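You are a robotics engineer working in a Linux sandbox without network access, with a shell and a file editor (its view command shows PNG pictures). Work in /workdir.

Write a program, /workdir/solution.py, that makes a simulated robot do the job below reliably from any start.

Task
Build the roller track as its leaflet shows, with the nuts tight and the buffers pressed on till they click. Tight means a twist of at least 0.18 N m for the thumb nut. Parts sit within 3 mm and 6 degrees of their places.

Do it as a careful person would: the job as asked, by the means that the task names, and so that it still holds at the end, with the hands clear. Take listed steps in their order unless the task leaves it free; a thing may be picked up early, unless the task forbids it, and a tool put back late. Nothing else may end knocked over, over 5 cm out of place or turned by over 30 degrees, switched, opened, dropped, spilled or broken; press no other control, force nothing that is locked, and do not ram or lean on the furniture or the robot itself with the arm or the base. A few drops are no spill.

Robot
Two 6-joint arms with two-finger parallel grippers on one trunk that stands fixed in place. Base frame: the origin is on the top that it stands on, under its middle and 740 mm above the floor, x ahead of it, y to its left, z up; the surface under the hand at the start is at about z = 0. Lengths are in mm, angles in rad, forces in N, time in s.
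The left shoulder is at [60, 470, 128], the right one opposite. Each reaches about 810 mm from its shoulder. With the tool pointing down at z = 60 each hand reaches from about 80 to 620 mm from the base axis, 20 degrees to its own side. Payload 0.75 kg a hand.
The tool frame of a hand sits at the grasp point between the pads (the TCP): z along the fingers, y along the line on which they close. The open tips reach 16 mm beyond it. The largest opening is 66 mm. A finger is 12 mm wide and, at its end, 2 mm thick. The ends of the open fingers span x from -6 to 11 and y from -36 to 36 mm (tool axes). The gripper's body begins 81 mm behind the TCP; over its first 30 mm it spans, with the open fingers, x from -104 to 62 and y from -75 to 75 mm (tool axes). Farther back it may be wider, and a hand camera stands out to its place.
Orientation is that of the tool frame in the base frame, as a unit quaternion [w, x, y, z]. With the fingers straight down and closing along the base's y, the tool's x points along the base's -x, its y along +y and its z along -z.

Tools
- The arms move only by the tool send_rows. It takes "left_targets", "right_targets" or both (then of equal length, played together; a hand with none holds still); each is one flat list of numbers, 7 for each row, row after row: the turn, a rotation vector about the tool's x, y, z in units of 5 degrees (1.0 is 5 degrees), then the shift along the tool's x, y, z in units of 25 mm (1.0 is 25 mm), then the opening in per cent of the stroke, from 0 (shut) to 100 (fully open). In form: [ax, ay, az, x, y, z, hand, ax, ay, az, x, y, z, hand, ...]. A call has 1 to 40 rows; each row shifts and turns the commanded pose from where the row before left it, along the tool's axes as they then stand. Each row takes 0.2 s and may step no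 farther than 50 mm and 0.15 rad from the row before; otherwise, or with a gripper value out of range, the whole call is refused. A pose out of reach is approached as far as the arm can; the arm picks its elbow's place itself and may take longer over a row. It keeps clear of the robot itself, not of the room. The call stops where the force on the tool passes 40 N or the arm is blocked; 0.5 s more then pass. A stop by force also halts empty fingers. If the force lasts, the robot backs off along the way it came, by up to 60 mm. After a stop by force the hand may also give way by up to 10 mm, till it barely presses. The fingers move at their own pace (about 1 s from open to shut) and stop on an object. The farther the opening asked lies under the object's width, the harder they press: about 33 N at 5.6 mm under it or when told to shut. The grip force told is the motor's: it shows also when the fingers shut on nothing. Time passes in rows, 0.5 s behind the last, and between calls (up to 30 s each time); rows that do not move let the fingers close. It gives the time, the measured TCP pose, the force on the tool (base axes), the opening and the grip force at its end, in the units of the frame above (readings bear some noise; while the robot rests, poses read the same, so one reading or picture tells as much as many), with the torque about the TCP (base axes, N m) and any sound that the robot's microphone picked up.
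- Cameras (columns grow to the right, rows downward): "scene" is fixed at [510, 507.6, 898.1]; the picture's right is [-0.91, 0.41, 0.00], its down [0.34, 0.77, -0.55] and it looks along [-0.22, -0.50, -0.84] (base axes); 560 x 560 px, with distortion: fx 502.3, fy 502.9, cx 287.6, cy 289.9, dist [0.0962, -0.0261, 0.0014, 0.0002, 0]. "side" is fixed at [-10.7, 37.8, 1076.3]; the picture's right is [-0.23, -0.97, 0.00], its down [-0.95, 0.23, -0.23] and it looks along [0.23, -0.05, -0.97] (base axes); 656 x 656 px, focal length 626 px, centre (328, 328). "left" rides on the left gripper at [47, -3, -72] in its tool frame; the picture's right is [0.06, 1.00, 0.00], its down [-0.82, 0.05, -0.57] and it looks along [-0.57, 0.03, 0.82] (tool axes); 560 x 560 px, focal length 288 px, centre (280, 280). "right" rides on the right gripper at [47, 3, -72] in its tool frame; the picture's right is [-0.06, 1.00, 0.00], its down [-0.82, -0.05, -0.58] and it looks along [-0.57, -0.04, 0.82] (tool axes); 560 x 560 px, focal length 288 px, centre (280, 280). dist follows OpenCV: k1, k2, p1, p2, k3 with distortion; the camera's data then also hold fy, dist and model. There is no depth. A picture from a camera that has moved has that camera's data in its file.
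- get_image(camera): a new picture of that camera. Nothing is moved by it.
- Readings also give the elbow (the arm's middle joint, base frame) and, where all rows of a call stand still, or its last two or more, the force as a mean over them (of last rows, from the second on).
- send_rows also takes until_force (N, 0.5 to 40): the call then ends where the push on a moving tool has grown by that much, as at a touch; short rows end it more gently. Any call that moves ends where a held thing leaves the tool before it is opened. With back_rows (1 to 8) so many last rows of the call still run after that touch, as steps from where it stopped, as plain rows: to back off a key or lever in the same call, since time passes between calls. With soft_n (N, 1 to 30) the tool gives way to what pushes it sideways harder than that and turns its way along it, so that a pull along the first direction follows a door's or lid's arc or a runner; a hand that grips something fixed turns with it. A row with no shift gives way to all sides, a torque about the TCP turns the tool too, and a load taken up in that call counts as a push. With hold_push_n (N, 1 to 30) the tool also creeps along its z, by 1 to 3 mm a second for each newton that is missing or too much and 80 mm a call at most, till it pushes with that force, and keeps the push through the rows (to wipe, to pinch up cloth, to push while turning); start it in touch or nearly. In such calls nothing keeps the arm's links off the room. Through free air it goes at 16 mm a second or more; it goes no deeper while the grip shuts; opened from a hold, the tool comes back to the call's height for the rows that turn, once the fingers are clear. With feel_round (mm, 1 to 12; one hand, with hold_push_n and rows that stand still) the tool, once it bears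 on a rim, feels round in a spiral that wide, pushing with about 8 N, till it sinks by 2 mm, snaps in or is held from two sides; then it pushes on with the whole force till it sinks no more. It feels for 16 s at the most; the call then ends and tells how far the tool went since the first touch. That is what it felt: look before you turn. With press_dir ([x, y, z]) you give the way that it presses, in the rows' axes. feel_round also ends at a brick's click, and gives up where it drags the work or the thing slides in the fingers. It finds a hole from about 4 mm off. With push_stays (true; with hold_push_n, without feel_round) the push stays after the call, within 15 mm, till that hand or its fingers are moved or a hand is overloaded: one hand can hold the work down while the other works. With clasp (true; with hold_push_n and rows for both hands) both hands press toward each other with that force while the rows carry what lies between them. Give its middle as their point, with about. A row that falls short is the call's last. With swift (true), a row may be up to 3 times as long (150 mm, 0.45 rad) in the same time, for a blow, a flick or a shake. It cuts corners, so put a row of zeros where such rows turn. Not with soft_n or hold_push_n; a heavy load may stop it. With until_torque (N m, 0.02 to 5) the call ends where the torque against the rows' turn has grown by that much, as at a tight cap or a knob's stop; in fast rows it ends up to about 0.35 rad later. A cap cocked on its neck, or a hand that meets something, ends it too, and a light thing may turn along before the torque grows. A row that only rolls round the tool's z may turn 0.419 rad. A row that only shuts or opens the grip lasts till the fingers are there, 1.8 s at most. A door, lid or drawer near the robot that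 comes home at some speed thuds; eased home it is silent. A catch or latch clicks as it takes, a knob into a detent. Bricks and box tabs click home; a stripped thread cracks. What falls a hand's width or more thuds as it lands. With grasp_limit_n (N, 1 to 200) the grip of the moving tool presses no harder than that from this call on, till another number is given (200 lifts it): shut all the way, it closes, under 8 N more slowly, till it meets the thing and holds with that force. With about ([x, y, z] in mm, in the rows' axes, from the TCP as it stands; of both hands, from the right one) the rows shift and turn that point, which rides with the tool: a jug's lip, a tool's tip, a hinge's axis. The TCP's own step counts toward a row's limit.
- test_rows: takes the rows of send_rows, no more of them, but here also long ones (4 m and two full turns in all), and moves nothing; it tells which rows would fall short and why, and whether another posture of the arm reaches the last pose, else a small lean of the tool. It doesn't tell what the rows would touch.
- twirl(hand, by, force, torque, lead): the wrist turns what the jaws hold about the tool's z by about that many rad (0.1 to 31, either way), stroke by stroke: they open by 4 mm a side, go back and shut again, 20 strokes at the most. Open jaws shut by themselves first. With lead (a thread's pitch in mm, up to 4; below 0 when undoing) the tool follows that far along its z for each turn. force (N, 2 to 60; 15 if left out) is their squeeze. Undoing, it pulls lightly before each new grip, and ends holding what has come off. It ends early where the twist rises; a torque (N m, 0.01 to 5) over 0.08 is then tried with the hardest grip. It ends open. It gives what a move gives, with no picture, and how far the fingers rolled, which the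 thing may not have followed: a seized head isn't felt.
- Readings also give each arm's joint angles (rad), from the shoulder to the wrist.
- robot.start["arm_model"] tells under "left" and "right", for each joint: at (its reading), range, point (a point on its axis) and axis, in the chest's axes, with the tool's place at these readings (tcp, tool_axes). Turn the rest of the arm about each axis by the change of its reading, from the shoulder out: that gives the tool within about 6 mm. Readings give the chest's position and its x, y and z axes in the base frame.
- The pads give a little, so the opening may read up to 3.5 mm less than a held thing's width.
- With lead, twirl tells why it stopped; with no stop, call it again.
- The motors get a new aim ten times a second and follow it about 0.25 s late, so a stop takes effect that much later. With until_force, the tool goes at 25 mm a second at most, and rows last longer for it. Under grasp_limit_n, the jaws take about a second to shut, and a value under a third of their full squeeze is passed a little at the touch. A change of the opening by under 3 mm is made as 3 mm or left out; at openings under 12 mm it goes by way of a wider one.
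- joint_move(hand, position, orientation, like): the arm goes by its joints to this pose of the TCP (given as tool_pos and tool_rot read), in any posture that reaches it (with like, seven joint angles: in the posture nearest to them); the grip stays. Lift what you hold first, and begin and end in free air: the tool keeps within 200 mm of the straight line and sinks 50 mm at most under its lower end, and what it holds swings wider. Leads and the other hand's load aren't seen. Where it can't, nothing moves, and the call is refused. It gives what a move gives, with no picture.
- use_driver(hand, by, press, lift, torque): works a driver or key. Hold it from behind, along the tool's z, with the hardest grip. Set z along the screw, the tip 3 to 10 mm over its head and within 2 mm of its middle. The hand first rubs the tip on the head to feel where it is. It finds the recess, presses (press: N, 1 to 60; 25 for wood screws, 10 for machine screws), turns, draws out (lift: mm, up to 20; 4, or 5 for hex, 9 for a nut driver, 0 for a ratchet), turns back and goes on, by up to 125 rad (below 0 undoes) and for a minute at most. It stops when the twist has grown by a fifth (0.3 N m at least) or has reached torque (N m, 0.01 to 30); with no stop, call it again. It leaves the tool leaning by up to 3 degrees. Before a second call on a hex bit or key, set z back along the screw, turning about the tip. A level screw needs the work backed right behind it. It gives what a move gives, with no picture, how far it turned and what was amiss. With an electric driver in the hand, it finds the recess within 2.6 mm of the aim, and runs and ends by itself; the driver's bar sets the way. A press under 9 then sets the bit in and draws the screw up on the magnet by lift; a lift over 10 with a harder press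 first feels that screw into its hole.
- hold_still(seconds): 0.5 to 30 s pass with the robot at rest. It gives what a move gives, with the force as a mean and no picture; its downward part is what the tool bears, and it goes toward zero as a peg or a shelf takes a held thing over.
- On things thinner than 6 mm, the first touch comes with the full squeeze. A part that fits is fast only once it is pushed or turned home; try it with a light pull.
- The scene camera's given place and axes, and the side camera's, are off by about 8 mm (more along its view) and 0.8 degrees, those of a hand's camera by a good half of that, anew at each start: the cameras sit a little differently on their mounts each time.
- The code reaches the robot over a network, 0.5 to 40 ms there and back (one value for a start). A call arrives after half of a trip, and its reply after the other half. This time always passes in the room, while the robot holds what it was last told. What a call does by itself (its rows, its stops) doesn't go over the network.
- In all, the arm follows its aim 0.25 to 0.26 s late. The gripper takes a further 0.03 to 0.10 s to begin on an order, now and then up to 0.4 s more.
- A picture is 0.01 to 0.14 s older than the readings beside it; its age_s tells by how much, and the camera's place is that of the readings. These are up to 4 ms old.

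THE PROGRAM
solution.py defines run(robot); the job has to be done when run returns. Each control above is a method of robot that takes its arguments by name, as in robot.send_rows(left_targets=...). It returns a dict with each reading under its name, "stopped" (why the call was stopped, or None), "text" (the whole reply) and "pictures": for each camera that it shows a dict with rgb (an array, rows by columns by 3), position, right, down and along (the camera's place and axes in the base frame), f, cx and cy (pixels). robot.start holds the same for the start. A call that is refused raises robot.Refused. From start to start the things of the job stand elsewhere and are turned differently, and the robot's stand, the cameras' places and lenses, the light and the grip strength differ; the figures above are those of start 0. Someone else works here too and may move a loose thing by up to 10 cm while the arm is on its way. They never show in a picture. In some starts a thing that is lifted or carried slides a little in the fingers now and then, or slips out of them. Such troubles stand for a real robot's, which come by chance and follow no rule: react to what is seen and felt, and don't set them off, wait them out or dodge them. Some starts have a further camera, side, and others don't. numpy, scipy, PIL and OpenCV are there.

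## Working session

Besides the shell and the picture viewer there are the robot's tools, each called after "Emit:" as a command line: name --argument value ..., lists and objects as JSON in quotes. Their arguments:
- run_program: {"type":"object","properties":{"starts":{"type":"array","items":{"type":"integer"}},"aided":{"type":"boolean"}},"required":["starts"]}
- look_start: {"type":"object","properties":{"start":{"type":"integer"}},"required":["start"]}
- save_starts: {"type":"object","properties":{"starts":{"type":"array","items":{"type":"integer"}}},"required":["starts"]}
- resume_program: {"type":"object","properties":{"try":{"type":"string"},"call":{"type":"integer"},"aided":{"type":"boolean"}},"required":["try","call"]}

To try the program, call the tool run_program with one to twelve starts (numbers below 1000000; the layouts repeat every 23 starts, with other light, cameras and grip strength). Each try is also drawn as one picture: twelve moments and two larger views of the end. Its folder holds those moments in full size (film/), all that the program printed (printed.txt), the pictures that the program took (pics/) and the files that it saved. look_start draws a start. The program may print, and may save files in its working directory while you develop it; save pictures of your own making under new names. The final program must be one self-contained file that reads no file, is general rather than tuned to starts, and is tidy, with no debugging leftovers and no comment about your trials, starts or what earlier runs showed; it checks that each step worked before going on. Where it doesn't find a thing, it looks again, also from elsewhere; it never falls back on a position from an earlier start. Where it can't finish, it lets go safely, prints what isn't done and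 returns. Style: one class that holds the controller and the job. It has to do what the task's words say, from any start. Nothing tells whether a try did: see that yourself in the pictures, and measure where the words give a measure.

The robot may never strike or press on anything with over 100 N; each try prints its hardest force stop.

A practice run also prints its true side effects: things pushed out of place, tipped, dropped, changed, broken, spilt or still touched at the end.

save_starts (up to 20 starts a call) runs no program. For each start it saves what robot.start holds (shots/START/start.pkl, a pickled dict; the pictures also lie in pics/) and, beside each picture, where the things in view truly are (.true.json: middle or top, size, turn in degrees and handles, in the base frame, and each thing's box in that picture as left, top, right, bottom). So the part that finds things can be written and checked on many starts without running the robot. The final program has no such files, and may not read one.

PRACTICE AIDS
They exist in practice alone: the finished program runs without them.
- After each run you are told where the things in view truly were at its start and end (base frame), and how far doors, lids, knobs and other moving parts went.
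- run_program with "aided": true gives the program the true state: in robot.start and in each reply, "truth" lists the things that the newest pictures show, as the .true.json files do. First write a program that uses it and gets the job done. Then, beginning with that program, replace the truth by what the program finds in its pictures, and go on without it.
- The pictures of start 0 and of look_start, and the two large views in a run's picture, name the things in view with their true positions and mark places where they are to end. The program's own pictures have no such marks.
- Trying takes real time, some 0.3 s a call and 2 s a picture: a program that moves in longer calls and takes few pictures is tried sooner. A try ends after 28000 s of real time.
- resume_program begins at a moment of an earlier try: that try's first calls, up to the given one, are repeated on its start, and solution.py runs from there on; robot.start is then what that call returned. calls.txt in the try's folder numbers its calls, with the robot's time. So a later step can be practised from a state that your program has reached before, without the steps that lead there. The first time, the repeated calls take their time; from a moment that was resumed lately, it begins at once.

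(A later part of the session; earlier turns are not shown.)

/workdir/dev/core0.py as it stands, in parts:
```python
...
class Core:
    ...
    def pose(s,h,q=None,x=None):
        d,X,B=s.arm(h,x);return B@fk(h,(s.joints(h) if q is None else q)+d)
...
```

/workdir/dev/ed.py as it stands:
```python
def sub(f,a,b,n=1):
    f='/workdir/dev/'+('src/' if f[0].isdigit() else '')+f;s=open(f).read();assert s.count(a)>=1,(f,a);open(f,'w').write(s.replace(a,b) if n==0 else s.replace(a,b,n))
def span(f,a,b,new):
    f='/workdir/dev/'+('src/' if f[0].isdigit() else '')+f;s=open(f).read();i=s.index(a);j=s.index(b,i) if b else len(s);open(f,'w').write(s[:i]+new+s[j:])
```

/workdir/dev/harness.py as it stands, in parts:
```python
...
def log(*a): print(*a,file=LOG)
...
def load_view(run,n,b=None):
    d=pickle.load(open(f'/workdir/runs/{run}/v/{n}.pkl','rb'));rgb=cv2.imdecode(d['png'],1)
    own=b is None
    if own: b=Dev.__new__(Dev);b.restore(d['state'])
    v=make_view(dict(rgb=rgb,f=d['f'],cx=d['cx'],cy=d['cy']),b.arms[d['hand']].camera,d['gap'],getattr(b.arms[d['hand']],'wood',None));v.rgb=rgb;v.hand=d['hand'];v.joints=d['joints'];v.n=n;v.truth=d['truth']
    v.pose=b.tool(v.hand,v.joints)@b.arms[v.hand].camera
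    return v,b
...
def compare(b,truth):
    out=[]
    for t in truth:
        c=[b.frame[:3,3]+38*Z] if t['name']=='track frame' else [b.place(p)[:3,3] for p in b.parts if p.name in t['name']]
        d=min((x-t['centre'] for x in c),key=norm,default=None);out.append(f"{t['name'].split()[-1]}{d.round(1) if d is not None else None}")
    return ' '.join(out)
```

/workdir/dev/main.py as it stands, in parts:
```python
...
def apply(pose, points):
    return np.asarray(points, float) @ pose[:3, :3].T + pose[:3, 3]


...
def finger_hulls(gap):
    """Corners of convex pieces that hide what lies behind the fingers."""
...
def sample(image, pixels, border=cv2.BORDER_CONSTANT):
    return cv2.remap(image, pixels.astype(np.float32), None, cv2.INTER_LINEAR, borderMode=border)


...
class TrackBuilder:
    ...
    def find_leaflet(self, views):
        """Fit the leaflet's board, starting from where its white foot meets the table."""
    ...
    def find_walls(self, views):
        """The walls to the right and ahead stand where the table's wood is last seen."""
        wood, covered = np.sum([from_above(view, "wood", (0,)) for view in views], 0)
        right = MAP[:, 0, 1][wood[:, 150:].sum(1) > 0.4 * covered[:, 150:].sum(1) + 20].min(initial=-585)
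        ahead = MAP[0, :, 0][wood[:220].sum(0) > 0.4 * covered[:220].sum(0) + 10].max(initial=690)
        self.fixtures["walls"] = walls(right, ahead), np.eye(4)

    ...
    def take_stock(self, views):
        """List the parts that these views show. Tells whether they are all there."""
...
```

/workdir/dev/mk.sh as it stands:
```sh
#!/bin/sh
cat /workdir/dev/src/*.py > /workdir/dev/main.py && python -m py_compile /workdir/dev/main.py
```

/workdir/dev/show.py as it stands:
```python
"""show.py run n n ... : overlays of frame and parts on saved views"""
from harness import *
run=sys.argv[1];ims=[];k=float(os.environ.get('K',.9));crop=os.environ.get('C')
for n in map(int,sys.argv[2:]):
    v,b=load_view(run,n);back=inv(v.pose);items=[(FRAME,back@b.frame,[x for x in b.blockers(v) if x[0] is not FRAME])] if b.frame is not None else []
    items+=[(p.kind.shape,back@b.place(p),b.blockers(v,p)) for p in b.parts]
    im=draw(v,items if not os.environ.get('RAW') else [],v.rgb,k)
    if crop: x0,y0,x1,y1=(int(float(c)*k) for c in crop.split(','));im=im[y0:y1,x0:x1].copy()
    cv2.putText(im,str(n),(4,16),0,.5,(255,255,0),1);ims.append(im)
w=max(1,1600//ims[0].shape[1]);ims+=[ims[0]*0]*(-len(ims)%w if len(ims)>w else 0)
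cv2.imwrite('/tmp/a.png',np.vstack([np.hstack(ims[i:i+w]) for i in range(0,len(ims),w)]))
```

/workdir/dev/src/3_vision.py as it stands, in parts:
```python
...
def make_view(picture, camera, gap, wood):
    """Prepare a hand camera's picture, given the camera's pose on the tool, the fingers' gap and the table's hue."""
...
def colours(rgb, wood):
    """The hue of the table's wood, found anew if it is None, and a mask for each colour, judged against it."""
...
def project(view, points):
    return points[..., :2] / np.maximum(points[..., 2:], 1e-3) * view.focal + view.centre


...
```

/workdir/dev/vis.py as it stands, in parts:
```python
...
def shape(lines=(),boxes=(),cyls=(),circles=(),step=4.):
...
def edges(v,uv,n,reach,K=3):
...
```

```bash
cd /workdir/dev; cat src/3_vision.py; cat harness.py | head -60
```

```text
# -------------------------------------------------------------------------------------------------------- vision

def make_view(picture, camera, gap, wood):
    """Prepare a hand camera's picture, given the camera's pose on the tool, the fingers' gap and the table's hue."""
    rgb = picture["rgb"].astype(np.float32)
    level = np.median(rgb[::8, ::8].sum(2)) / 3 + 10
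    soft = cv2.GaussianBlur(np.log(rgb + 0.25 * level), (0, 0), 0.7)
    dx, dy = cv2.Sobel(soft, -1, 1, 0) / 8, cv2.Sobel(soft, -1, 0, 1) / 8
    tensor = np.dstack([(dx * dx - dy * dy).sum(2), 2 * (dx * dy).sum(2), (dx * dx + dy * dy).sum(2)])
    tensor = cv2.GaussianBlur(tensor, (0, 0), 0.9)
    view = Record(image=cv2.GaussianBlur(rgb / level, (0, 0), 0.6), slopes=tensor[..., :2] / (tensor[..., 2:] + 9e-4),
                  focal=picture["f"], centre=np.array([picture["cx"], picture["cy"]]) - 0.5)
    view.wood, view.colours = colours(rgb, wood)
    gripper = np.zeros(rgb.shape[:2], np.uint8)
    gripper[-35:] = 1
    for hull in finger_hulls(gap) if gap is not None else ():
        cv2.fillConvexPoly(gripper, cv2.convexHull(project(view, apply(inv(camera), hull)).astype(np.int32)), 1)
    view.free = cv2.dilate(gripper, np.ones((7, 7), np.uint8)) == 0
    return view


def colours(rgb, wood):
    """The hue of the table's wood, found anew if it is None, and a mask for each colour, judged against it."""
    red, green, blue = np.log(cv2.GaussianBlur(rgb, (0, 0), 0.8) + 3).transpose(2, 0, 1)
    red, blue = red - green, blue - green
    if wood is None:
        brown = (abs(red - 0.25) < 0.2) & (abs(blue + 0.42) < 0.25) & (green > 3.6)
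        wood = [np.median(plane[brown]) for plane in (red, green, blue)] if brown.mean() > 0.05 else (0.22, 4.4, -0.35)
    red, blue = red - wood[0], blue - wood[2]
    cool = blue - red
    table = (abs(cool) < 0.2) & (abs(red) < 0.12) & (green > wood[1] - 0.9)
    light = green - (np.median(green[table]) if table.mean() > 0.05 else wood[1])
    return wood, {"yellow": (blue < -0.38) & (red < 0.18 - 0.2 * blue), "orange": (blue < -0.3) & (red > 0.3),
                  "red": (red > 0.5) & (blue > -0.4), "blue": cool > 0.9, "slate": (cool > 0.5) & (light > -1.3),
                  "black": (light < -0.75) & (cool > 0.2) | (light < -1.3),
                  "grey": (cool > 0.27) & (cool < 1) & (light > -0.75),
                  "white": (cool > 0.27) & (cool < 0.85) & (light > -0.25), "wood": table}


def project(view, points):
    return points[..., :2] / np.maximum(points[..., 2:], 1e-3) * view.focal + view.centre


def sample(image, pixels, border=cv2.BORDER_CONSTANT):
    return cv2.remap(image, pixels.astype(np.float32), None, cv2.INTER_LINEAR, borderMode=border)


def lookup(mask, pixels):
    """A mask's values at pixels; False at the picture's border and beyond."""
    index = np.rint(pixels.clip(0, len(mask) - 1)).astype(int)
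    return mask[index[..., 1], index[..., 0]] & (index.min(-1) >= 3) & (index.max(-1) < len(mask) - 3)


def in_sight(view, points, others):
    """Which points, in the camera's axes, are in the picture and hidden neither by the fingers nor by others."""
    seen = (points[:, 2] > 15) & lookup(view.free, project(view, points))
    for shape, pose in others:
        back = inv(pose)
        seen[seen] = ~hidden(shape, apply(back, points[seen]), back[:3, 3], 0.8)
    return seen


def visible_edges(view, shape, pose, others):
    """The edge points that show when the shape has this pose in the camera's axes, with their pixels, their
    normals in the picture and how a twist of the shape moves them along those normals."""
    eye = inv(pose)[:3, 3]
    points, ways = [shape.points], [shape.ways]
    for axis, middle, radius, half, count in shape.drums:
        along = np.eye(3)[axis]
        toward = (eye - middle) * (1 - along)
        near = min(radius / norm(toward), 1)
        toward = toward / norm(toward)
        for side in (1, -1) if count else ():
            rim = middle + radius * (near * toward + side * np.sqrt(1 - near ** 2) * np.cross(along, toward))
            points.append(rim + np.outer(np.linspace(-half, half, count + 2)[1:-1], along))
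            ways.append(np.tile(along, (count, 1)))
    if shape.fillet:
        height, radius, rounding, count = shape.fillet
        out = np.array([spin[:3, 0] for spin in spins(Z, count)])
        slope = np.arctan((radius - out @ eye) / (eye[2] - height))
        out, slope = out[slope > 0], slope[slope > 0, None]
        points.append(out * (radius + rounding * np.cos(slope)) + Z * (height + rounding * np.sin(slope)))
        ways.append(np.cross(Z, out))
    points, ways = np.vstack(points), np.vstack(ways)
    placed = apply(pose, points)
    pixels = project(view, placed)
    tangents = project(view, apply(pose, points + 0.1 * ways)) - pixels
    lengths = norm(tangents, axis=1)
    keep = lengths * placed[:, 2] > 0.025 * view.focal
    keep[keep] = in_sight(view, placed[keep], others)
    keep[keep] = ~hidden(shape, points[keep], eye, -0.25)
    points, placed, normals = points[keep], placed[keep], tangents[keep, ::-1] * (1, -1) / lengths[keep, None]
    pull = np.c_[normals, -(normals * placed[:, :2]).sum(1) / placed[:, 2]] * view.focal / placed[:, 2:] @ pose[:3, :3]
    return Record(points=points, pixels=pixels[keep], normals=normals, motion=np.c_[pull, np.cross(points, pull)])


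def edge_offsets(view, edges, reach):
    """Along each normal, where the three strongest edges of the picture lie and how much they count."""
    steps = np.arange(-reach - 1.5, reach + 1.6, 0.5)
    pixels = edges.pixels[:, None] + steps[:, None] * edges.normals[:, None]
    along = edges.normals[:, None, ::-1] * (1, -1)
    profile = sum(sample(view.image, pixels + along * k, cv2.BORDER_REPLICATE) for k in (-1, 0, 1)) / 3
    change = norm(profile[:, 2:] - profile[:, :-2], axis=2)
    before, here, after = change[:, :-2], change[:, 1:-1], change[:, 2:]
    peak = (here > before) & (here >= after) & lookup(view.free, pixels[:, 2:-2])
    offsets = steps[2:-2] + peak * 0.25 * (before - after) / np.minimum(before - 2 * here + after, -1e-9)
    strength = peak * here / (norm(profile[:, 2:-2], axis=2) + 0.4)
    best = np.argsort(-strength, 1)[:, :3]
    strength, offsets = np.take_along_axis(strength, best, 1), np.take_along_axis(offsets, best, 1)
    return offsets, strength ** 2 / (strength ** 2 + 0.025 ** 2) * np.sqrt(strength / (strength[:, :1] + 1e-9))


def refine(view, shape, guess, doubt, start, others=(), rounds=((5, 2.5), (3, 1.2), (2, 0.7))):
    """Pull a shape's edges from a start onto those of the picture, held by a guess with the covariance doubt.

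    The fit's score is the share of edges that are found; ends is that share among those that lie across its x.
    """
    fit = nothing = Record(pose=start, score=0., ends=0., count=0, information=np.zeros((6, 6)), doubt=doubt)
    hold = inv(doubt)
    for reach, width in rounds:
        edges = visible_edges(view, shape, fit.pose, others)
        if len(edges.points) < 6:
            return nothing
        offsets, strength = edge_offsets(view, edges, reach)
        step, drift, scale = np.zeros(6), untwist(inv(guess) @ fit.pose), max(width, 1) ** -2
        for _ in range(6):
            weights = strength * np.exp(-0.5 * ((offsets - (edges.motion @ step)[:, None]) / width) ** 2)
            weights = weights / (weights.sum(1, keepdims=True) + 0.25) * scale
            information = (edges.motion.T * weights.sum(1)) @ edges.motion
            step = np.linalg.solve(information + hold, edges.motion.T @ (weights * offsets).sum(1) - hold @ drift)
        hits = (strength * np.exp(-0.5 * (offsets - (edges.motion @ step)[:, None]) ** 2)).max(1)
        crosswise = (edges.motion[:, 0] / norm(edges.motion[:, :3], axis=1)) ** 2
        fit = Record(pose=fit.pose @ twist(step), score=hits.mean(), count=len(hits), information=information,
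                     ends=(hits @ crosswise + 0.5) / (crosswise.sum() + 1), doubt=inv(information + hold))
    return fit


def locate(view, shape, guess, doubt, others=(), tries=600):
    """The best fit of a shape near a guess: a random search on the directions of edges, then refinement."""
    edges, random = visible_edges(view, shape, guess, others), np.random.default_rng(0)
    if len(edges.points) < 6:
        return refine(view, shape, guess, doubt, guess, others)
    chosen = random.permutation(len(edges.points))[:240]
    across, down = edges.normals[chosen].T
    wanted, root = np.c_[across ** 2 - down ** 2, 2 * across * down].astype(np.float32), np.linalg.cholesky(doubt)
    variances, axes = np.linalg.eigh(2 * root.T @ edges.motion.T @ edges.motion @ root / len(edges.points))
    reach, root, slopes = np.sqrt(variances.clip(1e-9)), root @ axes, view.slopes * view.free[..., None]

    def merit(trials, blur):
        twists = trials.reshape(-1, 6) @ root.T
        turned = edges.points[chosen] @ Rotation.from_rotvec(twists[:, 3:]).as_matrix().transpose(0, 2, 1)
        pixels = project(view, apply(guess, turned + twists[:, None, :3]))
        found = sample(cv2.GaussianBlur(slopes, (0, 0), blur), pixels)
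        return (found * wanted).sum(2).mean(1).reshape(trials.shape[:-1]) * np.exp(-(trials ** 2).sum(-1) / 150)

    blur = float(np.clip(reach.max() / 5, 1, 4))
    trials = random.normal(size=(tries, 6))
    trials, best = trials[np.argsort(-merit(trials, blur))], []
    while len(trials) and len(best) < 20:
        best.append(trials[0])
        trials = trials[norm((trials - trials[0]) * reach, axis=1) > 1.5 * blur]
    best = np.array(best)
    for width in np.maximum(blur * np.array([1, 0.8, 0.6, 0.5, 0.3, 0.3]), 0.7):
        trials = best[:, None] + random.normal(size=(len(best), 40, 6)) * np.minimum(0.5, 0.7 * width / reach)
        trials[:, 0] = best
        merits = merit(trials, width)
        best = trials[np.arange(len(best)), merits.argmax(1)][np.argsort(-merits.max(1))[:max(3, len(best) * 3 // 4)]]
    fits = [refine(view, shape, guess, doubt, guess @ twist(root @ trial), others) for trial in (np.zeros(6), *best)]
    return max(fits, key=lambda fit: fit.score * min(fit.count, len(edges.points) * 0.8)
               * np.exp(-norm(np.linalg.solve(root, untwist(inv(guess) @ fit.pose))) ** 2 / 300))


def relocate(view, shape, guess, doubt, others):
    """Like locate, but a shape is also found that has plainly moved farther than the doubt allows, or lengthwise."""
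    near, far = locate(view, shape, guess, doubt, others), locate(view, shape, guess, 16 * doubt, others, 2500)
    poor = near.score < 0.72 or near.ends < 0.6
    best = far if far.score > near.score + (0.04 if poor else 0.12) and far.count > 0.7 * near.count else near
    if poor and shape.high[0] > 50:
        slid = [locate(view, shape, start @ shift(x, 0, 0), 2 * doubt + np.diag([100, 0, 0, 0, 0, 0]), others)
                for start in (guess, far.pose) for x in range(-100, 101, 20)]
        best = max([best] + [fit for fit in slid if fit.ends > 0.7 and fit.count > 0.7 * best.count],
                   key=lambda fit: fit.score - 0.008 * norm((inv(guess) @ fit.pose)[1:3, 3]))
    return best


def worth(fit):
    """How much a fit counts against others of the same part."""
    return fit.score * min(fit.count, 60) ** 0.3


def colour_share(view, kind, pose, others):
    """The share of a part's visible skin that has its colour, at this pose in the camera's axes."""
    points = apply(pose, kind.skin)
    points = points[in_sight(view, points, others)]
    return lookup(view.colours[kind.colour], project(view, points)).mean() if len(points) > 1 else 0.


def hole_evidence(view, pose, others):
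    """How plainly a view shows that a buffer at this pose has its hole in the end where it should be, from -1 to 1."""
    eye = inv(pose)[:3, 3]
    face, circle = 20 * np.sign(eye[2]) * Z, np.array([spin[:3, 0] for spin in spins(Z, 16)])
    points = apply(pose, [circle * radius + face for radius in (1, 2.2, 6, 7.2)]).reshape(-1, 3)
    if not in_sight(view, points, others).all():
        return 0.
    middle, rim = sample(view.image, project(view, points).reshape(2, -1, 2)).sum(2).mean(1) + 0.02
    slant, span = abs(eye[2] - face[2]) / norm(eye - face), norm(eye - face)
    return (np.clip((0.7 - middle / rim) / 0.25, -1, 1) * -np.sign(eye[2]) * np.clip((slant - 0.3) / 0.3, 0, 1)
            * min(1, 250 / span) ** 2)


MAP_CORNER, MAP_STEP = np.array([-80., -760]), 2.
MAP = np.stack(np.meshgrid(np.arange(440), np.arange(640)), -1) * MAP_STEP + MAP_CORNER


def from_above(view, colour, heights):
    """Maps of the table: where something of this colour may stand at all these heights, and what the view covers."""
    filled = covered = cv2.circle(np.zeros(MAP.shape[:2], np.uint8),
                                  ((view.pose[:2, 3] - MAP_CORNER) / MAP_STEP).astype(int).tolist(),
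                                  int(1.5 * view.pose[2, 3] / MAP_STEP), 1, -1) > 0
    lens = np.c_[np.eye(3, 2) * view.focal, [*view.centre, 1]] @ inv(view.pose)[:3]
    masks = np.dstack([view.colours[colour], view.free]).astype(np.float32)
    for height in heights:
        plane = lens @ np.c_[np.eye(4, 2) * MAP_STEP, [*MAP_CORNER, height, 1]]
        seen = cv2.warpPerspective(masks, plane, MAP.shape[1::-1], flags=cv2.INTER_LINEAR | cv2.WARP_INVERSE_MAP)
        filled, covered = filled & (seen[..., 0] > 0.4), covered & (seen[..., 1] > 0.9)
    return filled & covered, covered


def blobs(filled, size):
    """Poses on the table for the patches of a map that could be all or most of an outline of this size."""
    poses, filled = [], filled.astype(np.uint8)
    if size[0] > 100:
        filled = cv2.morphologyEx(filled, cv2.MORPH_OPEN, np.ones((1 + size[1] // 14 * 2,) * 2, np.uint8))
    for contour in cv2.findContours(filled, cv2.RETR_EXTERNAL, cv2.CHAIN_APPROX_SIMPLE)[0]:
        middle, sides, angle = cv2.minAreaRect(contour)
        width, length = (np.sort(sides) + 1) * MAP_STEP
        if 0.55 * size[0] < length < 1.15 * size[0] + 12 and 0.4 * size[1] < width < 1.5 * size[1] + 8:
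            heading = turn(Z * (angle + 90 * (sides[0] < sides[1])) * DEG)
            pose, missing = shift(*(MAP_CORNER + np.array(middle) * MAP_STEP), 0) @ heading, (size[0] - length) / 2
            poses += [pose @ shift(x, 0, 0) for x in ((-missing, missing) if missing > 8 else (0,))]
    return poses


def tumbled_guesses(view, kind, known, tries=30000):
    """Poses, best first, in which a part that lies anyhow would fill pixels of its colour, apart from known balls."""
    random, skin = np.random.default_rng(0), np.r_[kind.skin, kind.balls[:, :3]]
    wanted, taken = view.colours[kind.colour], np.zeros(view.free.shape, np.uint8)
    for *point, radius in carried(inv(view.pose), known):
        cv2.circle(taken, project(view, np.array(point)).clip(-999, 999).astype(int).tolist(),
                   int(1.1 * radius * view.focal / max(point[2], 50)), 1, -1)
    cover = cv2.GaussianBlur(np.where(view.free, wanted * (1 - 0.7 * taken), 0.4).astype(np.float32), (0, 0), 3)
    pixels = np.argwhere(cover > 0.6)[:, ::-1]
    if not len(pixels):
        return
    turns = Rotation.random(tries, random).as_matrix()
    heights = turns[:, 2] @ kind.balls[:, :3].T
    middle = (kind.balls[:, 3] - heights).max(1) + 55 * random.random(tries) ** 3
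    rays = np.c_[(random.choice(pixels, tries) - view.centre) / view.focal, np.ones(tries)] @ view.pose[:3, :3].T
    points = view.pose[:3, 3] + rays * ((middle - view.pose[2, 3]) / np.minimum(rays[:, 2], -0.1))[:, None]
    placed = apply(inv(view.pose), skin @ turns.transpose(0, 2, 1) + points[:, None])
    cover -= cv2.blur(cover, (61, 61)) ** 4         # a wide patch is something else
    merit = sample(cover, project(view, placed)).mean(1) * (middle + heights.max(1) < 95) * (rays[:, 2] < -0.6)
    order = np.argsort(-merit)[:tries // 20]
    while len(order):
        yield np.r_[np.c_[turns[order[0]], points[order[0]]], [[0, 0, 0, 1]]]
        order = order[norm(placed[order] - placed[order[0]], axis=2).max(1) > 8 + kind.shape.high.max() / 12]


def frame_guesses(view, count=4):
    """Where the frame may be, from its three slate crossbars with bare wood between them."""
    slate, wood = (from_above(view, colour, (20,))[0][::2, ::2].astype(np.float32) for colour in ("slate", "wood"))
    step, found = 2 * MAP_STEP, []
    x, y = np.meshgrid(*[np.arange(-46, 47) * step] * 2)
    for angle in np.arange(0, 180, 4) * DEG:
        along, across = x * np.cos(angle) + y * np.sin(angle), y * np.cos(angle) - x * np.sin(angle)
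        inside = (abs(across) < 62) & (abs(along) < 156)
        bars = inside & ((abs(along) < 18) | (abs(along) > 120))
        match = cv2.filter2D(slate - wood, -1, (2. * bars - 1. * (inside & ~bars)).astype(np.float32),
                             borderType=cv2.BORDER_CONSTANT)
        _, best, _, place = cv2.minMaxLoc(match)
        found.append((best, shift(*(MAP_CORNER + np.array(place) * step), 0) @ turn(Z * angle)))
    poses = []
    for _, pose in sorted(found, key=lambda entry: -entry[0]):
        if all(norm(pose[:, 3] - other[:, 3]) > 25 or abs(pose[:, 0] @ other[:, 0]) < 0.98 for other in poses):
            poses.append(pose)
    return [pose @ flip @ shift(4.7, 0, 0) for pose in poses[:count] for flip in spins(Z, 2)]


"""Development wrapper: logs, overlays, checkpoints."""
import pickle,time,os,sys,traceback,glob
import numpy as np, cv2
import main
from main import *
np.set_printoptions(linewidth=200,suppress=True,precision=2)
LOG=open('log.txt','w',buffering=1)
def log(*a): print(*a,file=LOG)
def six(T): return (untwist(T)*[1,1,1,57.3,57.3,57.3]).round(1)
class Proxy:
    def __init__(s,r): s.r=r;s.n=0;s.start=r.start;s.Refused=r.Refused;s.last=None;s.truth=r.start.get('truth');s.t0=time.time()
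    def __getattr__(s,name):
        f=getattr(s.r,name)
        def g(**k):
            s.n+=1;o=f(**k)
            if name=='get_image': s.last=o['pictures'][k['camera']];s.truth=o.get('truth')
            else:
                extra=[l for l in o['text'].split('\n') if l and not l.startswith(('left_','right_','time:','chest','left joints allow','right joints allow','stops so far','stopped in'))]
                if extra or o.get('stopped'): log(f'  [{s.n}] {name}',{a:b for a,b in k.items() if 'targets' not in a},'STOPPED' if o.get('stopped') else '',o.get('stopped') or '',extra)
            return o
        return g
def draw(view,items,rgb,k=1):
    im=np.clip(cv2.resize(rgb[:,:,::-1],None,fx=k,fy=k,interpolation=cv2.INTER_CUBIC)*1.3,0,255).astype(np.uint8)
    for j,(s,T,others) in enumerate(items):
        e=visible_edges(view,s,T,others);t=e.normals[:,::-1]*[1,-1]
        for a,b in zip((e.pixels+.5)*k-.5,t): cv2.line(im,tuple(np.rint((a-b*1.2)*16).astype(int)),tuple(np.rint((a+b*1.2)*16).astype(int)),[(0,0,255),(0,255,0),(255,0,255),(255,255,0)][j%4],1,cv2.LINE_AA,4)
    return im
class Dev(TrackBuilder):
    def state(s):
        d={k:v for k,v in s.__dict__.items() if k not in('robot','mishaps')};d['reading']={k:v for k,v in s.reading.items() if k not in('pictures','truth')}
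        d['fixtures']={k:(next((n for n in('TRAY','LEAFLET','ROBOT') if getattr(main,n) is sh),sh),p) for k,(sh,p) in s.fixtures.items()}
        memo={}
        def light(p):
            if id(p) not in memo: memo[id(p)]=Record(**{**p.__dict__,'kind':None,'holder':p.holder and p.holder[1].tolist()})
            return memo[id(p)]
        d['parts']=[light(p) for p in s.parts];d['arms']={h:Record(**{**a.__dict__,'load':a.load and light(a.load)}) for h,a in s.arms.items()}
        return d
    def restore(s,d):
        s.__dict__.update(d);s.fixtures={k:(getattr(main,sh) if isinstance(sh,str) else sh,p) for k,(sh,p) in s.fixtures.items()}
        for sh,_ in s.fixtures.values(): sh.__dict__.setdefault('fillet',None)
        for p in s.parts: p.__dict__.update({**dict(lost=False,mishaps=0,evidence=0.,doubt=0.),**p.__dict__});p.kind=KINDS[p.name];p.holder=p.holder and (HOLDERS[p.name],np.array(p.holder))
        for a in s.arms.values(): a.__dict__.setdefault('span',a.load.kind.width if a.load else 0)
    def checkpoint(s,tag=''):
        os.makedirs('ck',exist_ok=True);pickle.dump(s.state(),open(f'ck/{s.robot.n}.pkl','wb'));log(f'== checkpoint {s.robot.n} t={s.reading["time"]} real={time.time()-s.robot.t0:.0f} cpu={time.process_time():.0f}',tag)
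    def look(s,hand,masked=True):
        v=super().look(hand,masked);v.n=s.robot.n;os.makedirs('v',exist_ok=True);p=s.robot.last
        pickle.dump(dict(png=cv2.imencode('.jpg',p['rgb'],[cv2.IMWRITE_JPEG_QUALITY,98,cv2.IMWRITE_JPEG_SAMPLING_FACTOR,cv2.IMWRITE_JPEG_SAMPLING_FACTOR_444])[1],f=p['f'],cx=p['cx'],cy=p['cy'],hand=hand,joints=v.joints,pose=v.pose,gap=s.reading[hand+'_grip_width'] if masked else None,state=s.state(),truth=s.robot.truth),open(f'v/{v.n}.pkl','wb'))
        return v
    def _n(s): return f'[{s.robot.n}]' if hasattr(s,'robot') else ''
    def sense_frame(s,view):
        a=s.frame;f=super().sense_frame(view);log(f'    {s._n()} frame {f.score:.2f}/{f.count} d',six(inv(a)@s.frame));return f
    def sense_grip(s,view,part):
        a=part.grip;f=super().sense_grip(view,part);log(f'    {s._n()} grip{"" if view.hand==part.hand else "W"} {f.score:.2f}/{f.count} d',six(part.grip@inv(a)),'w',s.reading[part.hand+'_grip_width'],'in frame',(inv(s.frame)@s.place(part))[:3,3].round(1));return f
    def fit_part(s,view,name,pose,sigmas,without=None,doubt=0.):
        f=super().fit_part(view,name,pose,sigmas,without,doubt)
        if without is not None and not getattr(s,'quiet',0): log(f'    {s._n()} part {f.score:.2f}/{f.count} {f.good} d',six(inv(facing(pose)@inv(pose)@f.pose@inv(facing(pose)))@np.eye(4))*-1)
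        return f
    def identify(s,view,part):
        s.quiet=1;f=super().identify(view,part);s.quiet=0
        t=f and min((t for t in getattr(getattr(s,'robot',0),'truth',0) or [] if part.name in t['name']),key=lambda t:norm(f.pose[:3,3]-t['centre']),default=None)
```

```bash
cd /workdir/dev; export OMP_NUM_THREADS=1; sed -n '60,200p' harness.py | cut -c1-260; sed -n 1,40p src/1_geometry.py; grep -n "view\.image\|view\.slopes\|view\.colours\|make_view" src/*.py | cut -c1-150
cat > t68.py <<'E'
from harness import *
import resource
rss=lambda:resource.getrusage(0).ru_maxrss//1024
print('base',rss())
run=sys.argv[1];ns=sorted(int(f[:-4]) for f in os.listdir(f'/workdir/runs/{run}/v'));ns=[n for n in ns if 12<n<=90]
views=[]
for n in ns: v,b=load_view(run,n);views.append(v)
print(len(views),'views',rss());t=time.process_time()
b.find_leaflet(views);b.find_walls(views);print(b.take_stock(views),rss(),time.process_time()-t)
print(np.array([p.pose[:3,3] for p in b.parts]).sum(0))
E
python t68.py 031_start185
```

```text
        t=f and min((t for t in getattr(getattr(s,'robot',0),'truth',0) or [] if part.name in t['name']),key=lambda t:norm(f.pose[:3,3]-t['centre']),default=None)
        log(f'    {s._n()} IDENT {part.name}',f and f'{f.score:.2f}/{f.count} {f.pose[:3,3].round()} up {f.pose[2,:3].round(1)}',t and (t['centre'],t.get('tilt',0)));return f
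    def settle(s,hand,target,point=PAD,within=.45,span=20):
        n=s.robot.n;m=super().settle(hand,target,point,within,span);log(f'    {s._n()} settle {s.robot.n-n}x miss',m.round(1),'rot',six(inv(s.tool(hand))@target)[3:],'F',s.reading[hand+'_contact_force']);return m
    def recover(s,part):
        log('  !! mishap',s._n(),traceback.format_exc(limit=0).strip(),[f'{f.name}:{f.lineno}' for f in traceback.extract_tb(sys.exc_info()[2]) if 'main.py' in f.filename]);super().recover(part)
    def press_on(s,part,spot):
        r=super().press_on(part,spot);log(f'    {s._n()} press',r,'F',s.reading[part.hand+'_contact_force'],'h',round(s.height(part,spot),1));return r
    def push_home(s,part,spot):
        h=part.hand;r=super().push_home(part,spot);log(f'    {s._n()} home',r,'F',s.reading[h+'_contact_force'],'h',round(s.height(part,spot),1));return r
    def lower(s,part,spot,height):
        r=super().lower(part,spot,height);log(f'    {s._n()} lower',r,'F',s.reading[part.hand+'_contact_force'],'h',round(s.height(part,spot),1));return r
    def roll_room(s,hand,part):
        r=super().roll_room(hand,part);log(f'    {s._n()} roll room',np.round(r,1));return r
    def roll(s,hand,angle,step=.4,**k):
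        r=super().roll(hand,angle,step,**k)
        if k: log(f'    {s._n()} roll {angle:.2f}',r,'twist %.2f lag %.3f'%(-forward(hand,s.joints(hand))[:3,2]@s.reading[hand+'_wrist_torque'],SIDE[hand]*(s.arms[hand].aim-s.joints(hand))[5]),'w',s.reading[hand+'_grip_width'],'nut z',[round(float(s.place(p)[2
        return r
    def prepare(s):
        if not s.parts: super().prepare()
    def mount(s,name,seat):
        if any(p.done and np.allclose(p.seat,seat) for p in s.parts): return
        if name==getattr(s,'stop',None): raise LookupError('stop')
        try: super().mount(name,seat)
        except Exception: log(traceback.format_exc());raise
    def post_witness(s,hand,part,pose):
        super().post_witness(hand,part,pose);c=inv(pose)@s.tool(hand)@s.arms[hand].camera;log(f'    {s._n()} witness at',c[:3,3].round())
    def finish(s):
        log('FINISH',traceback.format_exc() if sys.exc_info()[0] else '',[p.name for p in s.parts if not p.done]);super().finish()
    def sits(s,part,seat,above,aside):
        r=super().sits(part,seat,above,aside)
        if r or norm((s.frame@seat-s.place(part))[:3,3])<40: log(f'    {s._n()} SITS {part.name}',r,(inv(s.frame@seat)@s.place(part))[:3,3].round(1))
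        return r
    def plan(s,part,seat):
        s.checkpoint(part.name);p=super().plan(part,seat);log(f'  plan {part.name} at {s.place(part)[:3,3].round()} {p.stance.hand} cost {p.cost:.1f} tilt {np.arccos(-p.stance.grip[2,2]*.99999)/DEG:.0f}','direct' if p.spot.seat is seat else f'via {s.spot_pose(
def load_view(run,n,b=None):
    d=pickle.load(open(f'/workdir/runs/{run}/v/{n}.pkl','rb'));rgb=cv2.imdecode(d['png'],1)
    own=b is None
    if own: b=Dev.__new__(Dev);b.restore(d['state'])
    v=make_view(dict(rgb=rgb,f=d['f'],cx=d['cx'],cy=d['cy']),b.arms[d['hand']].camera,d['gap'],getattr(b.arms[d['hand']],'wood',None));v.rgb=rgb;v.hand=d['hand'];v.joints=d['joints'];v.n=n;v.truth=d['truth']
    v.pose=b.tool(v.hand,v.joints)@b.arms[v.hand].camera
    return v,b
def load_ck(run,n):
    b=Dev.__new__(Dev);b.restore(pickle.load(open(f'/workdir/runs/{run}/ck/{n}.pkl','rb')));return b
def compare(b,truth):
    out=[]
    for t in truth:
        c=[b.frame[:3,3]+38*Z] if t['name']=='track frame' else [b.place(p)[:3,3] for p in b.parts if p.name in t['name']]
        d=min((x-t['centre'] for x in c),key=norm,default=None);out.append(f"{t['name'].split()[-1]}{d.round(1) if d is not None else None}")
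    return ' '.join(out)
"""Build the roller track in the leaflet's order: rollers, buffers, stop plate, rails, thumb nuts, flag.

The arms are first calibrated on pictures of the track's frame. Each part is then found by its colour, measured by
fitting its edges, carried by whichever arm reaches (with a stop on the way where one grip won't do), set in and
checked in a new picture. Lengths are in mm and angles in rad; a pose is a 4 x 4 matrix.
"""
import contextlib
import functools
import itertools
import operator
from types import SimpleNamespace as Record

import cv2
import numpy as np
from numpy.linalg import inv, norm
from scipy.spatial.distance import cdist
from scipy.spatial.transform import Rotation

X, Y, Z = np.eye(3)
DEG = np.pi / 180
FIRST = operator.itemgetter(0)


# ------------------------------------------------------------------------------------------------ rigid motions

def shift(*vector):
    pose = np.eye(4)
    pose[:3, 3] = np.ravel(vector)
    return pose


def turn(vector):
    pose = np.eye(4)
    pose[:3, :3] = cv2.Rodrigues(np.asarray(vector, float))[0]
    return pose


def twist(six):
    """The pose for a shift and a rotation vector."""
    return shift(six[:3]) @ turn(six[3:])
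src/3_vision.py:3:def make_view(picture, camera, gap, wood):
src/3_vision.py:13:    view.wood, view.colours = colours(rgb, wood)
src/3_vision.py:102:    profile = sum(sample(view.image, pixels + along * k, cv2.BORDER_REPLICATE) for k in (-1, 0, 1)) / 3
src/3_vision.py:147:    reach, root, slopes = np.sqrt(variances.clip(1e-9)), root @ axes, view.slopes * view.free[..., None]
src/3_vision.py:195:    return lookup(view.colours[kind.colour], project(view, points)).mean() if len(points) > 1 else 0.
src/3_vision.py:205:    middle, rim = sample(view.image, project(view, points).reshape(2, -1, 2)).sum(2).mean(1) + 0.02
src/3_vision.py:221:    masks = np.dstack([view.colours[colour], view.free]).astype(np.float32)
src/3_vision.py:247:    wanted, taken = view.colours[kind.colour], np.zeros(view.free.shape, np.uint8)
src/5_finding.py:6:        view = make_view(picture, arm.camera, self.reading[hand + "_grip_width"] if masked else None, arm.wood)
base 88
29 views 417
False 436 21.708386457
[ 4783.33 -1276.28   252.6 ]
```

```bash
cd /workdir/dev; export OMP_NUM_THREADS=1; cp -r src src_c9; python - <<'E'
from ed import *
span('3_vision','def make_view(','def colours(rgb','''class View:
    """A hand camera's picture, given the camera's pose on the tool, the fingers' gap and the table's hue."""

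    def __init__(self, picture, camera, gap, wood):
        self.rgb, self.focal, self.centre = picture["rgb"], picture["f"], np.array([picture["cx"], picture["cy"]]) - 0.5
        self.wood, masks = colours(self.rgb.astype(np.float32), wood)
        self.masks = {colour: np.packbits(mask, 1) for colour, mask in masks.items()}
        gripper = np.zeros(self.rgb.shape[:2], np.uint8)
        gripper[-35:] = 1
        for hull in finger_hulls(gap) if gap is not None else ():
            cv2.fillConvexPoly(gripper, cv2.convexHull(project(self, apply(inv(camera), hull)).astype(np.int32)), 1)
        self.free = cv2.dilate(gripper, np.ones((7, 7), np.uint8)) == 0


def coloured(view, colour):
    return np.unpackbits(view.masks[colour], 1, view.free.shape[1]) > 0


@functools.lru_cache(2)
def shading(view):
    """A view's smoothed picture and the directions of its edges. They take much memory, so only a few are kept."""
    rgb = view.rgb.astype(np.float32)
    level = np.median(rgb[::8, ::8].sum(2)) / 3 + 10
    soft = cv2.GaussianBlur(np.log(rgb + 0.25 * level), (0, 0), 0.7)
    dx, dy = cv2.Sobel(soft, -1, 1, 0) / 8, cv2.Sobel(soft, -1, 0, 1) / 8
    tensor = np.dstack([(dx * dx - dy * dy).sum(2), 2 * (dx * dy).sum(2), (dx * dx + dy * dy).sum(2)])
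    tensor = cv2.GaussianBlur(tensor, (0, 0), 0.9)
    return Record(image=cv2.GaussianBlur(rgb / level, (0, 0), 0.6),
                  slopes=tensor[..., :2] / (tensor[..., 2:] + 9e-4) * view.free[..., None])


''')
E
sed -n 1,40p src/3_vision.py | tail -14; cat ed.py
```

```text
        brown = (abs(red - 0.25) < 0.2) & (abs(blue + 0.42) < 0.25) & (green > 3.6)
        wood = [np.median(plane[brown]) for plane in (red, green, blue)] if brown.mean() > 0.05 else (0.22, 4.4, -0.35)
    red, blue = red - wood[0], blue - wood[2]
    cool = blue - red
    table = (abs(cool) < 0.2) & (abs(red) < 0.12) & (green > wood[1] - 0.9)
    light = green - (np.median(green[table]) if table.mean() > 0.05 else wood[1])
    return wood, {"yellow": (blue < -0.38) & (red < 0.18 - 0.2 * blue), "orange": (blue < -0.3) & (red > 0.3),
                  "red": (red > 0.5) & (blue > -0.4), "blue": cool > 0.9, "slate": (cool > 0.5) & (light > -1.3),
                  "black": (light < -0.75) & (cool > 0.2) | (light < -1.3),
                  "grey": (cool > 0.27) & (cool < 1) & (light > -0.75),
                  "white": (cool > 0.27) & (cool < 0.85) & (light > -0.25), "wood": table}


def project(view, points):
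def sub(f,a,b,n=1):
    f='/workdir/dev/'+('src/' if f[0].isdigit() else '')+f;s=open(f).read();assert s.count(a)>=1,(f,a);open(f,'w').write(s.replace(a,b) if n==0 else s.replace(a,b,n))
def span(f,a,b,new):
    f='/workdir/dev/'+('src/' if f[0].isdigit() else '')+f;s=open(f).read();i=s.index(a);j=s.index(b,i) if b else len(s);open(f,'w').write(s[:i]+new+s[j:])Traceback (most recent call last):
  File "<stdin>", line 2, in <module>
  File "/workdir/dev/ed.py", line 4, in span
    f='/workdir/dev/'+('src/' if f[0].isdigit() else '')+f;s=open(f).read();i=s.index(a);j=s.index(b,i) if b else len(s);open(f,'w').write(s[:i]+new+s[j:])
                                                             ~~~~^^^
FileNotFoundError: [Errno 2] No such file or directory: '/workdir/dev/src/3_vision'
```

```bash
cd /workdir/dev; export OMP_NUM_THREADS=1; python - <<'E'
from ed import *
V='3_vision.py'
span(V,'def make_view(','def colours(rgb','''def make_view(picture, camera, gap, wood):
    """Prepare a hand camera's picture, given the camera's pose on the tool, the fingers' gap and the table's hue."""
    rgb = np.asarray(picture["rgb"], np.uint8)
    view = Record(rgb=rgb.tobytes(), focal=picture["f"], centre=np.array([picture["cx"], picture["cy"]]) - 0.5)
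    view.wood, masks = colours(rgb.astype(np.float32), wood)
    view.masks = {colour: np.packbits(mask, 1) for colour, mask in masks.items()}
    gripper = np.zeros(rgb.shape[:2], np.uint8)
    gripper[-35:] = 1
    for hull in finger_hulls(gap) if gap is not None else ():
        cv2.fillConvexPoly(gripper, cv2.convexHull(project(view, apply(inv(camera), hull)).astype(np.int32)), 1)
    view.free = cv2.dilate(gripper, np.ones((7, 7), np.uint8)) == 0
    return view


def coloured(view, colour):
    return np.unpackbits(view.masks[colour], 1, view.free.shape[1]) > 0


def shading(view):
    """A view's smoothed picture and the directions of its edges. They take much memory, so only a few are kept."""
    return develop(view.rgb, view.free.shape)


@functools.lru_cache(2)
def develop(data, size):
    rgb = np.frombuffer(data, np.uint8).reshape(*size, 3).astype(np.float32)
    level = np.median(rgb[::8, ::8].sum(2)) / 3 + 10
    soft = cv2.GaussianBlur(np.log(rgb + 0.25 * level), (0, 0), 0.7)
    dx, dy = cv2.Sobel(soft, -1, 1, 0) / 8, cv2.Sobel(soft, -1, 0, 1) / 8
    tensor = np.dstack([(dx * dx - dy * dy).sum(2), 2 * (dx * dy).sum(2), (dx * dx + dy * dy).sum(2)])
    tensor = cv2.GaussianBlur(tensor, (0, 0), 0.9)
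    return Record(image=cv2.GaussianBlur(rgb / level, (0, 0), 0.6), slopes=tensor[..., :2] / (tensor[..., 2:] + 9e-4))


''')
sub(V,'sample(view.image,','sample(shading(view).image,',0)
sub(V,'view.slopes *','shading(view).slopes *')
sub(V,'view.colours[kind.colour]','coloured(view, kind.colour)',0)
sub(V,'view.colours[colour]','coloured(view, colour)')
sub(V,'''    random, skin = np.random.default_rng(0), np.r_[kind.skin, kind.balls[:, :3]]
''','''    random = np.random.default_rng(0)
    skin = random.permutation(np.r_[kind.skin, kind.balls[:, :3]])[:30]
''')
sub('harness.py','v.rgb=rgb;','v.pic=rgb;')
E
grep -l "\.rgb" show.py track.py t6*.py; sed -i 's/v\.rgb/v.pic/g' show.py track.py; sh mk.sh; awk 'length>120' main.py; cat >> t68.py <<'E'
print(compare(b,v.truth or []));print([(p.name,p.pose[:3,3].round().tolist()) for p in b.parts if p.name in('thumb nut','buffer')],len(b.parts))
E
python t68.py 031_start185;  python t68.py 031_start190
```

```text
show.py
t62.py
t65.py
t66.py
base 88
29 views 176
False 217 19.411031658000002
[ 4783.33 -1276.28   252.6 ]
frame[ 2.7 -0.6  0. ] roller[ 2.7 -0.3  0. ] roller[2.2 0.2 0. ] roller[1.4 0.1 0.4] roller[-80.8 -29.8   0. ] roller[ 1.9 -0.   0.2] roller[1.2 0.5 0.7] rail[  9.8 -10.2  -0.4] rail[ 3.  -0.5 -0.1] plateNone flag[ 2.6 -0.2 -0.4] buffer[ 7.3 -7.5 -0.1] nut[ 2.4 -1.1  0. ] nut[ 2.7 -1.   0.1] buffer[ 1.8 -0.   0. ] nut[ 5.5 -4.1  0.1]
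[('buffer', [372.0, -154.0, 11.0]), ('buffer', [485.0, -265.0, 11.0]), ('thumb nut', [146.0, -327.0, 9.0]), ('thumb nut', [240.0, -418.0, 9.0]), ('thumb nut', [609.0, -386.0, 9.0]), ('thumb nut', [259.0, -489.0, 9.0])] 14
base 88
29 views 176
True 222 17.829951869
[ 5791.73 -1629.73   318.57]
frame[-2.6 -0.4  0. ] roller[-3.7 -0.5 -0.1] roller[-3.5 -0.4  0.1] roller[-3.9  0.3 -0.1] roller[-4.1  0.  -0.2] roller[-4.2  0.  -0.1] roller[-3.9 -0.3  0.3] rail[-0.8 -0.8 -0. ] rail[-0.8 -1.   0.3] plate[-2.4 -0.4 -0.8] flag[-1.6 -0.2 -0.2] buffer[-1.8 -0.3 -0.1] nut[-2.1 -0.8  0.1] nut[-1.6 -0.2  0.2] buffer[-2.7  0.3  0.1] nut[-2.1 -0.9  0. ]
[('buffer', [527.0, -392.0, 11.0]), ('buffer', [333.0, -562.0, 11.0]), ('thumb nut', [88.0, -38.0, 9.0]), ('thumb nut', [277.0, -343.0, 9.0]), ('thumb nut', [113.0, -338.0, 9.0]), ('thumb nut', [242.0, -436.0, 9.0])] 16
```

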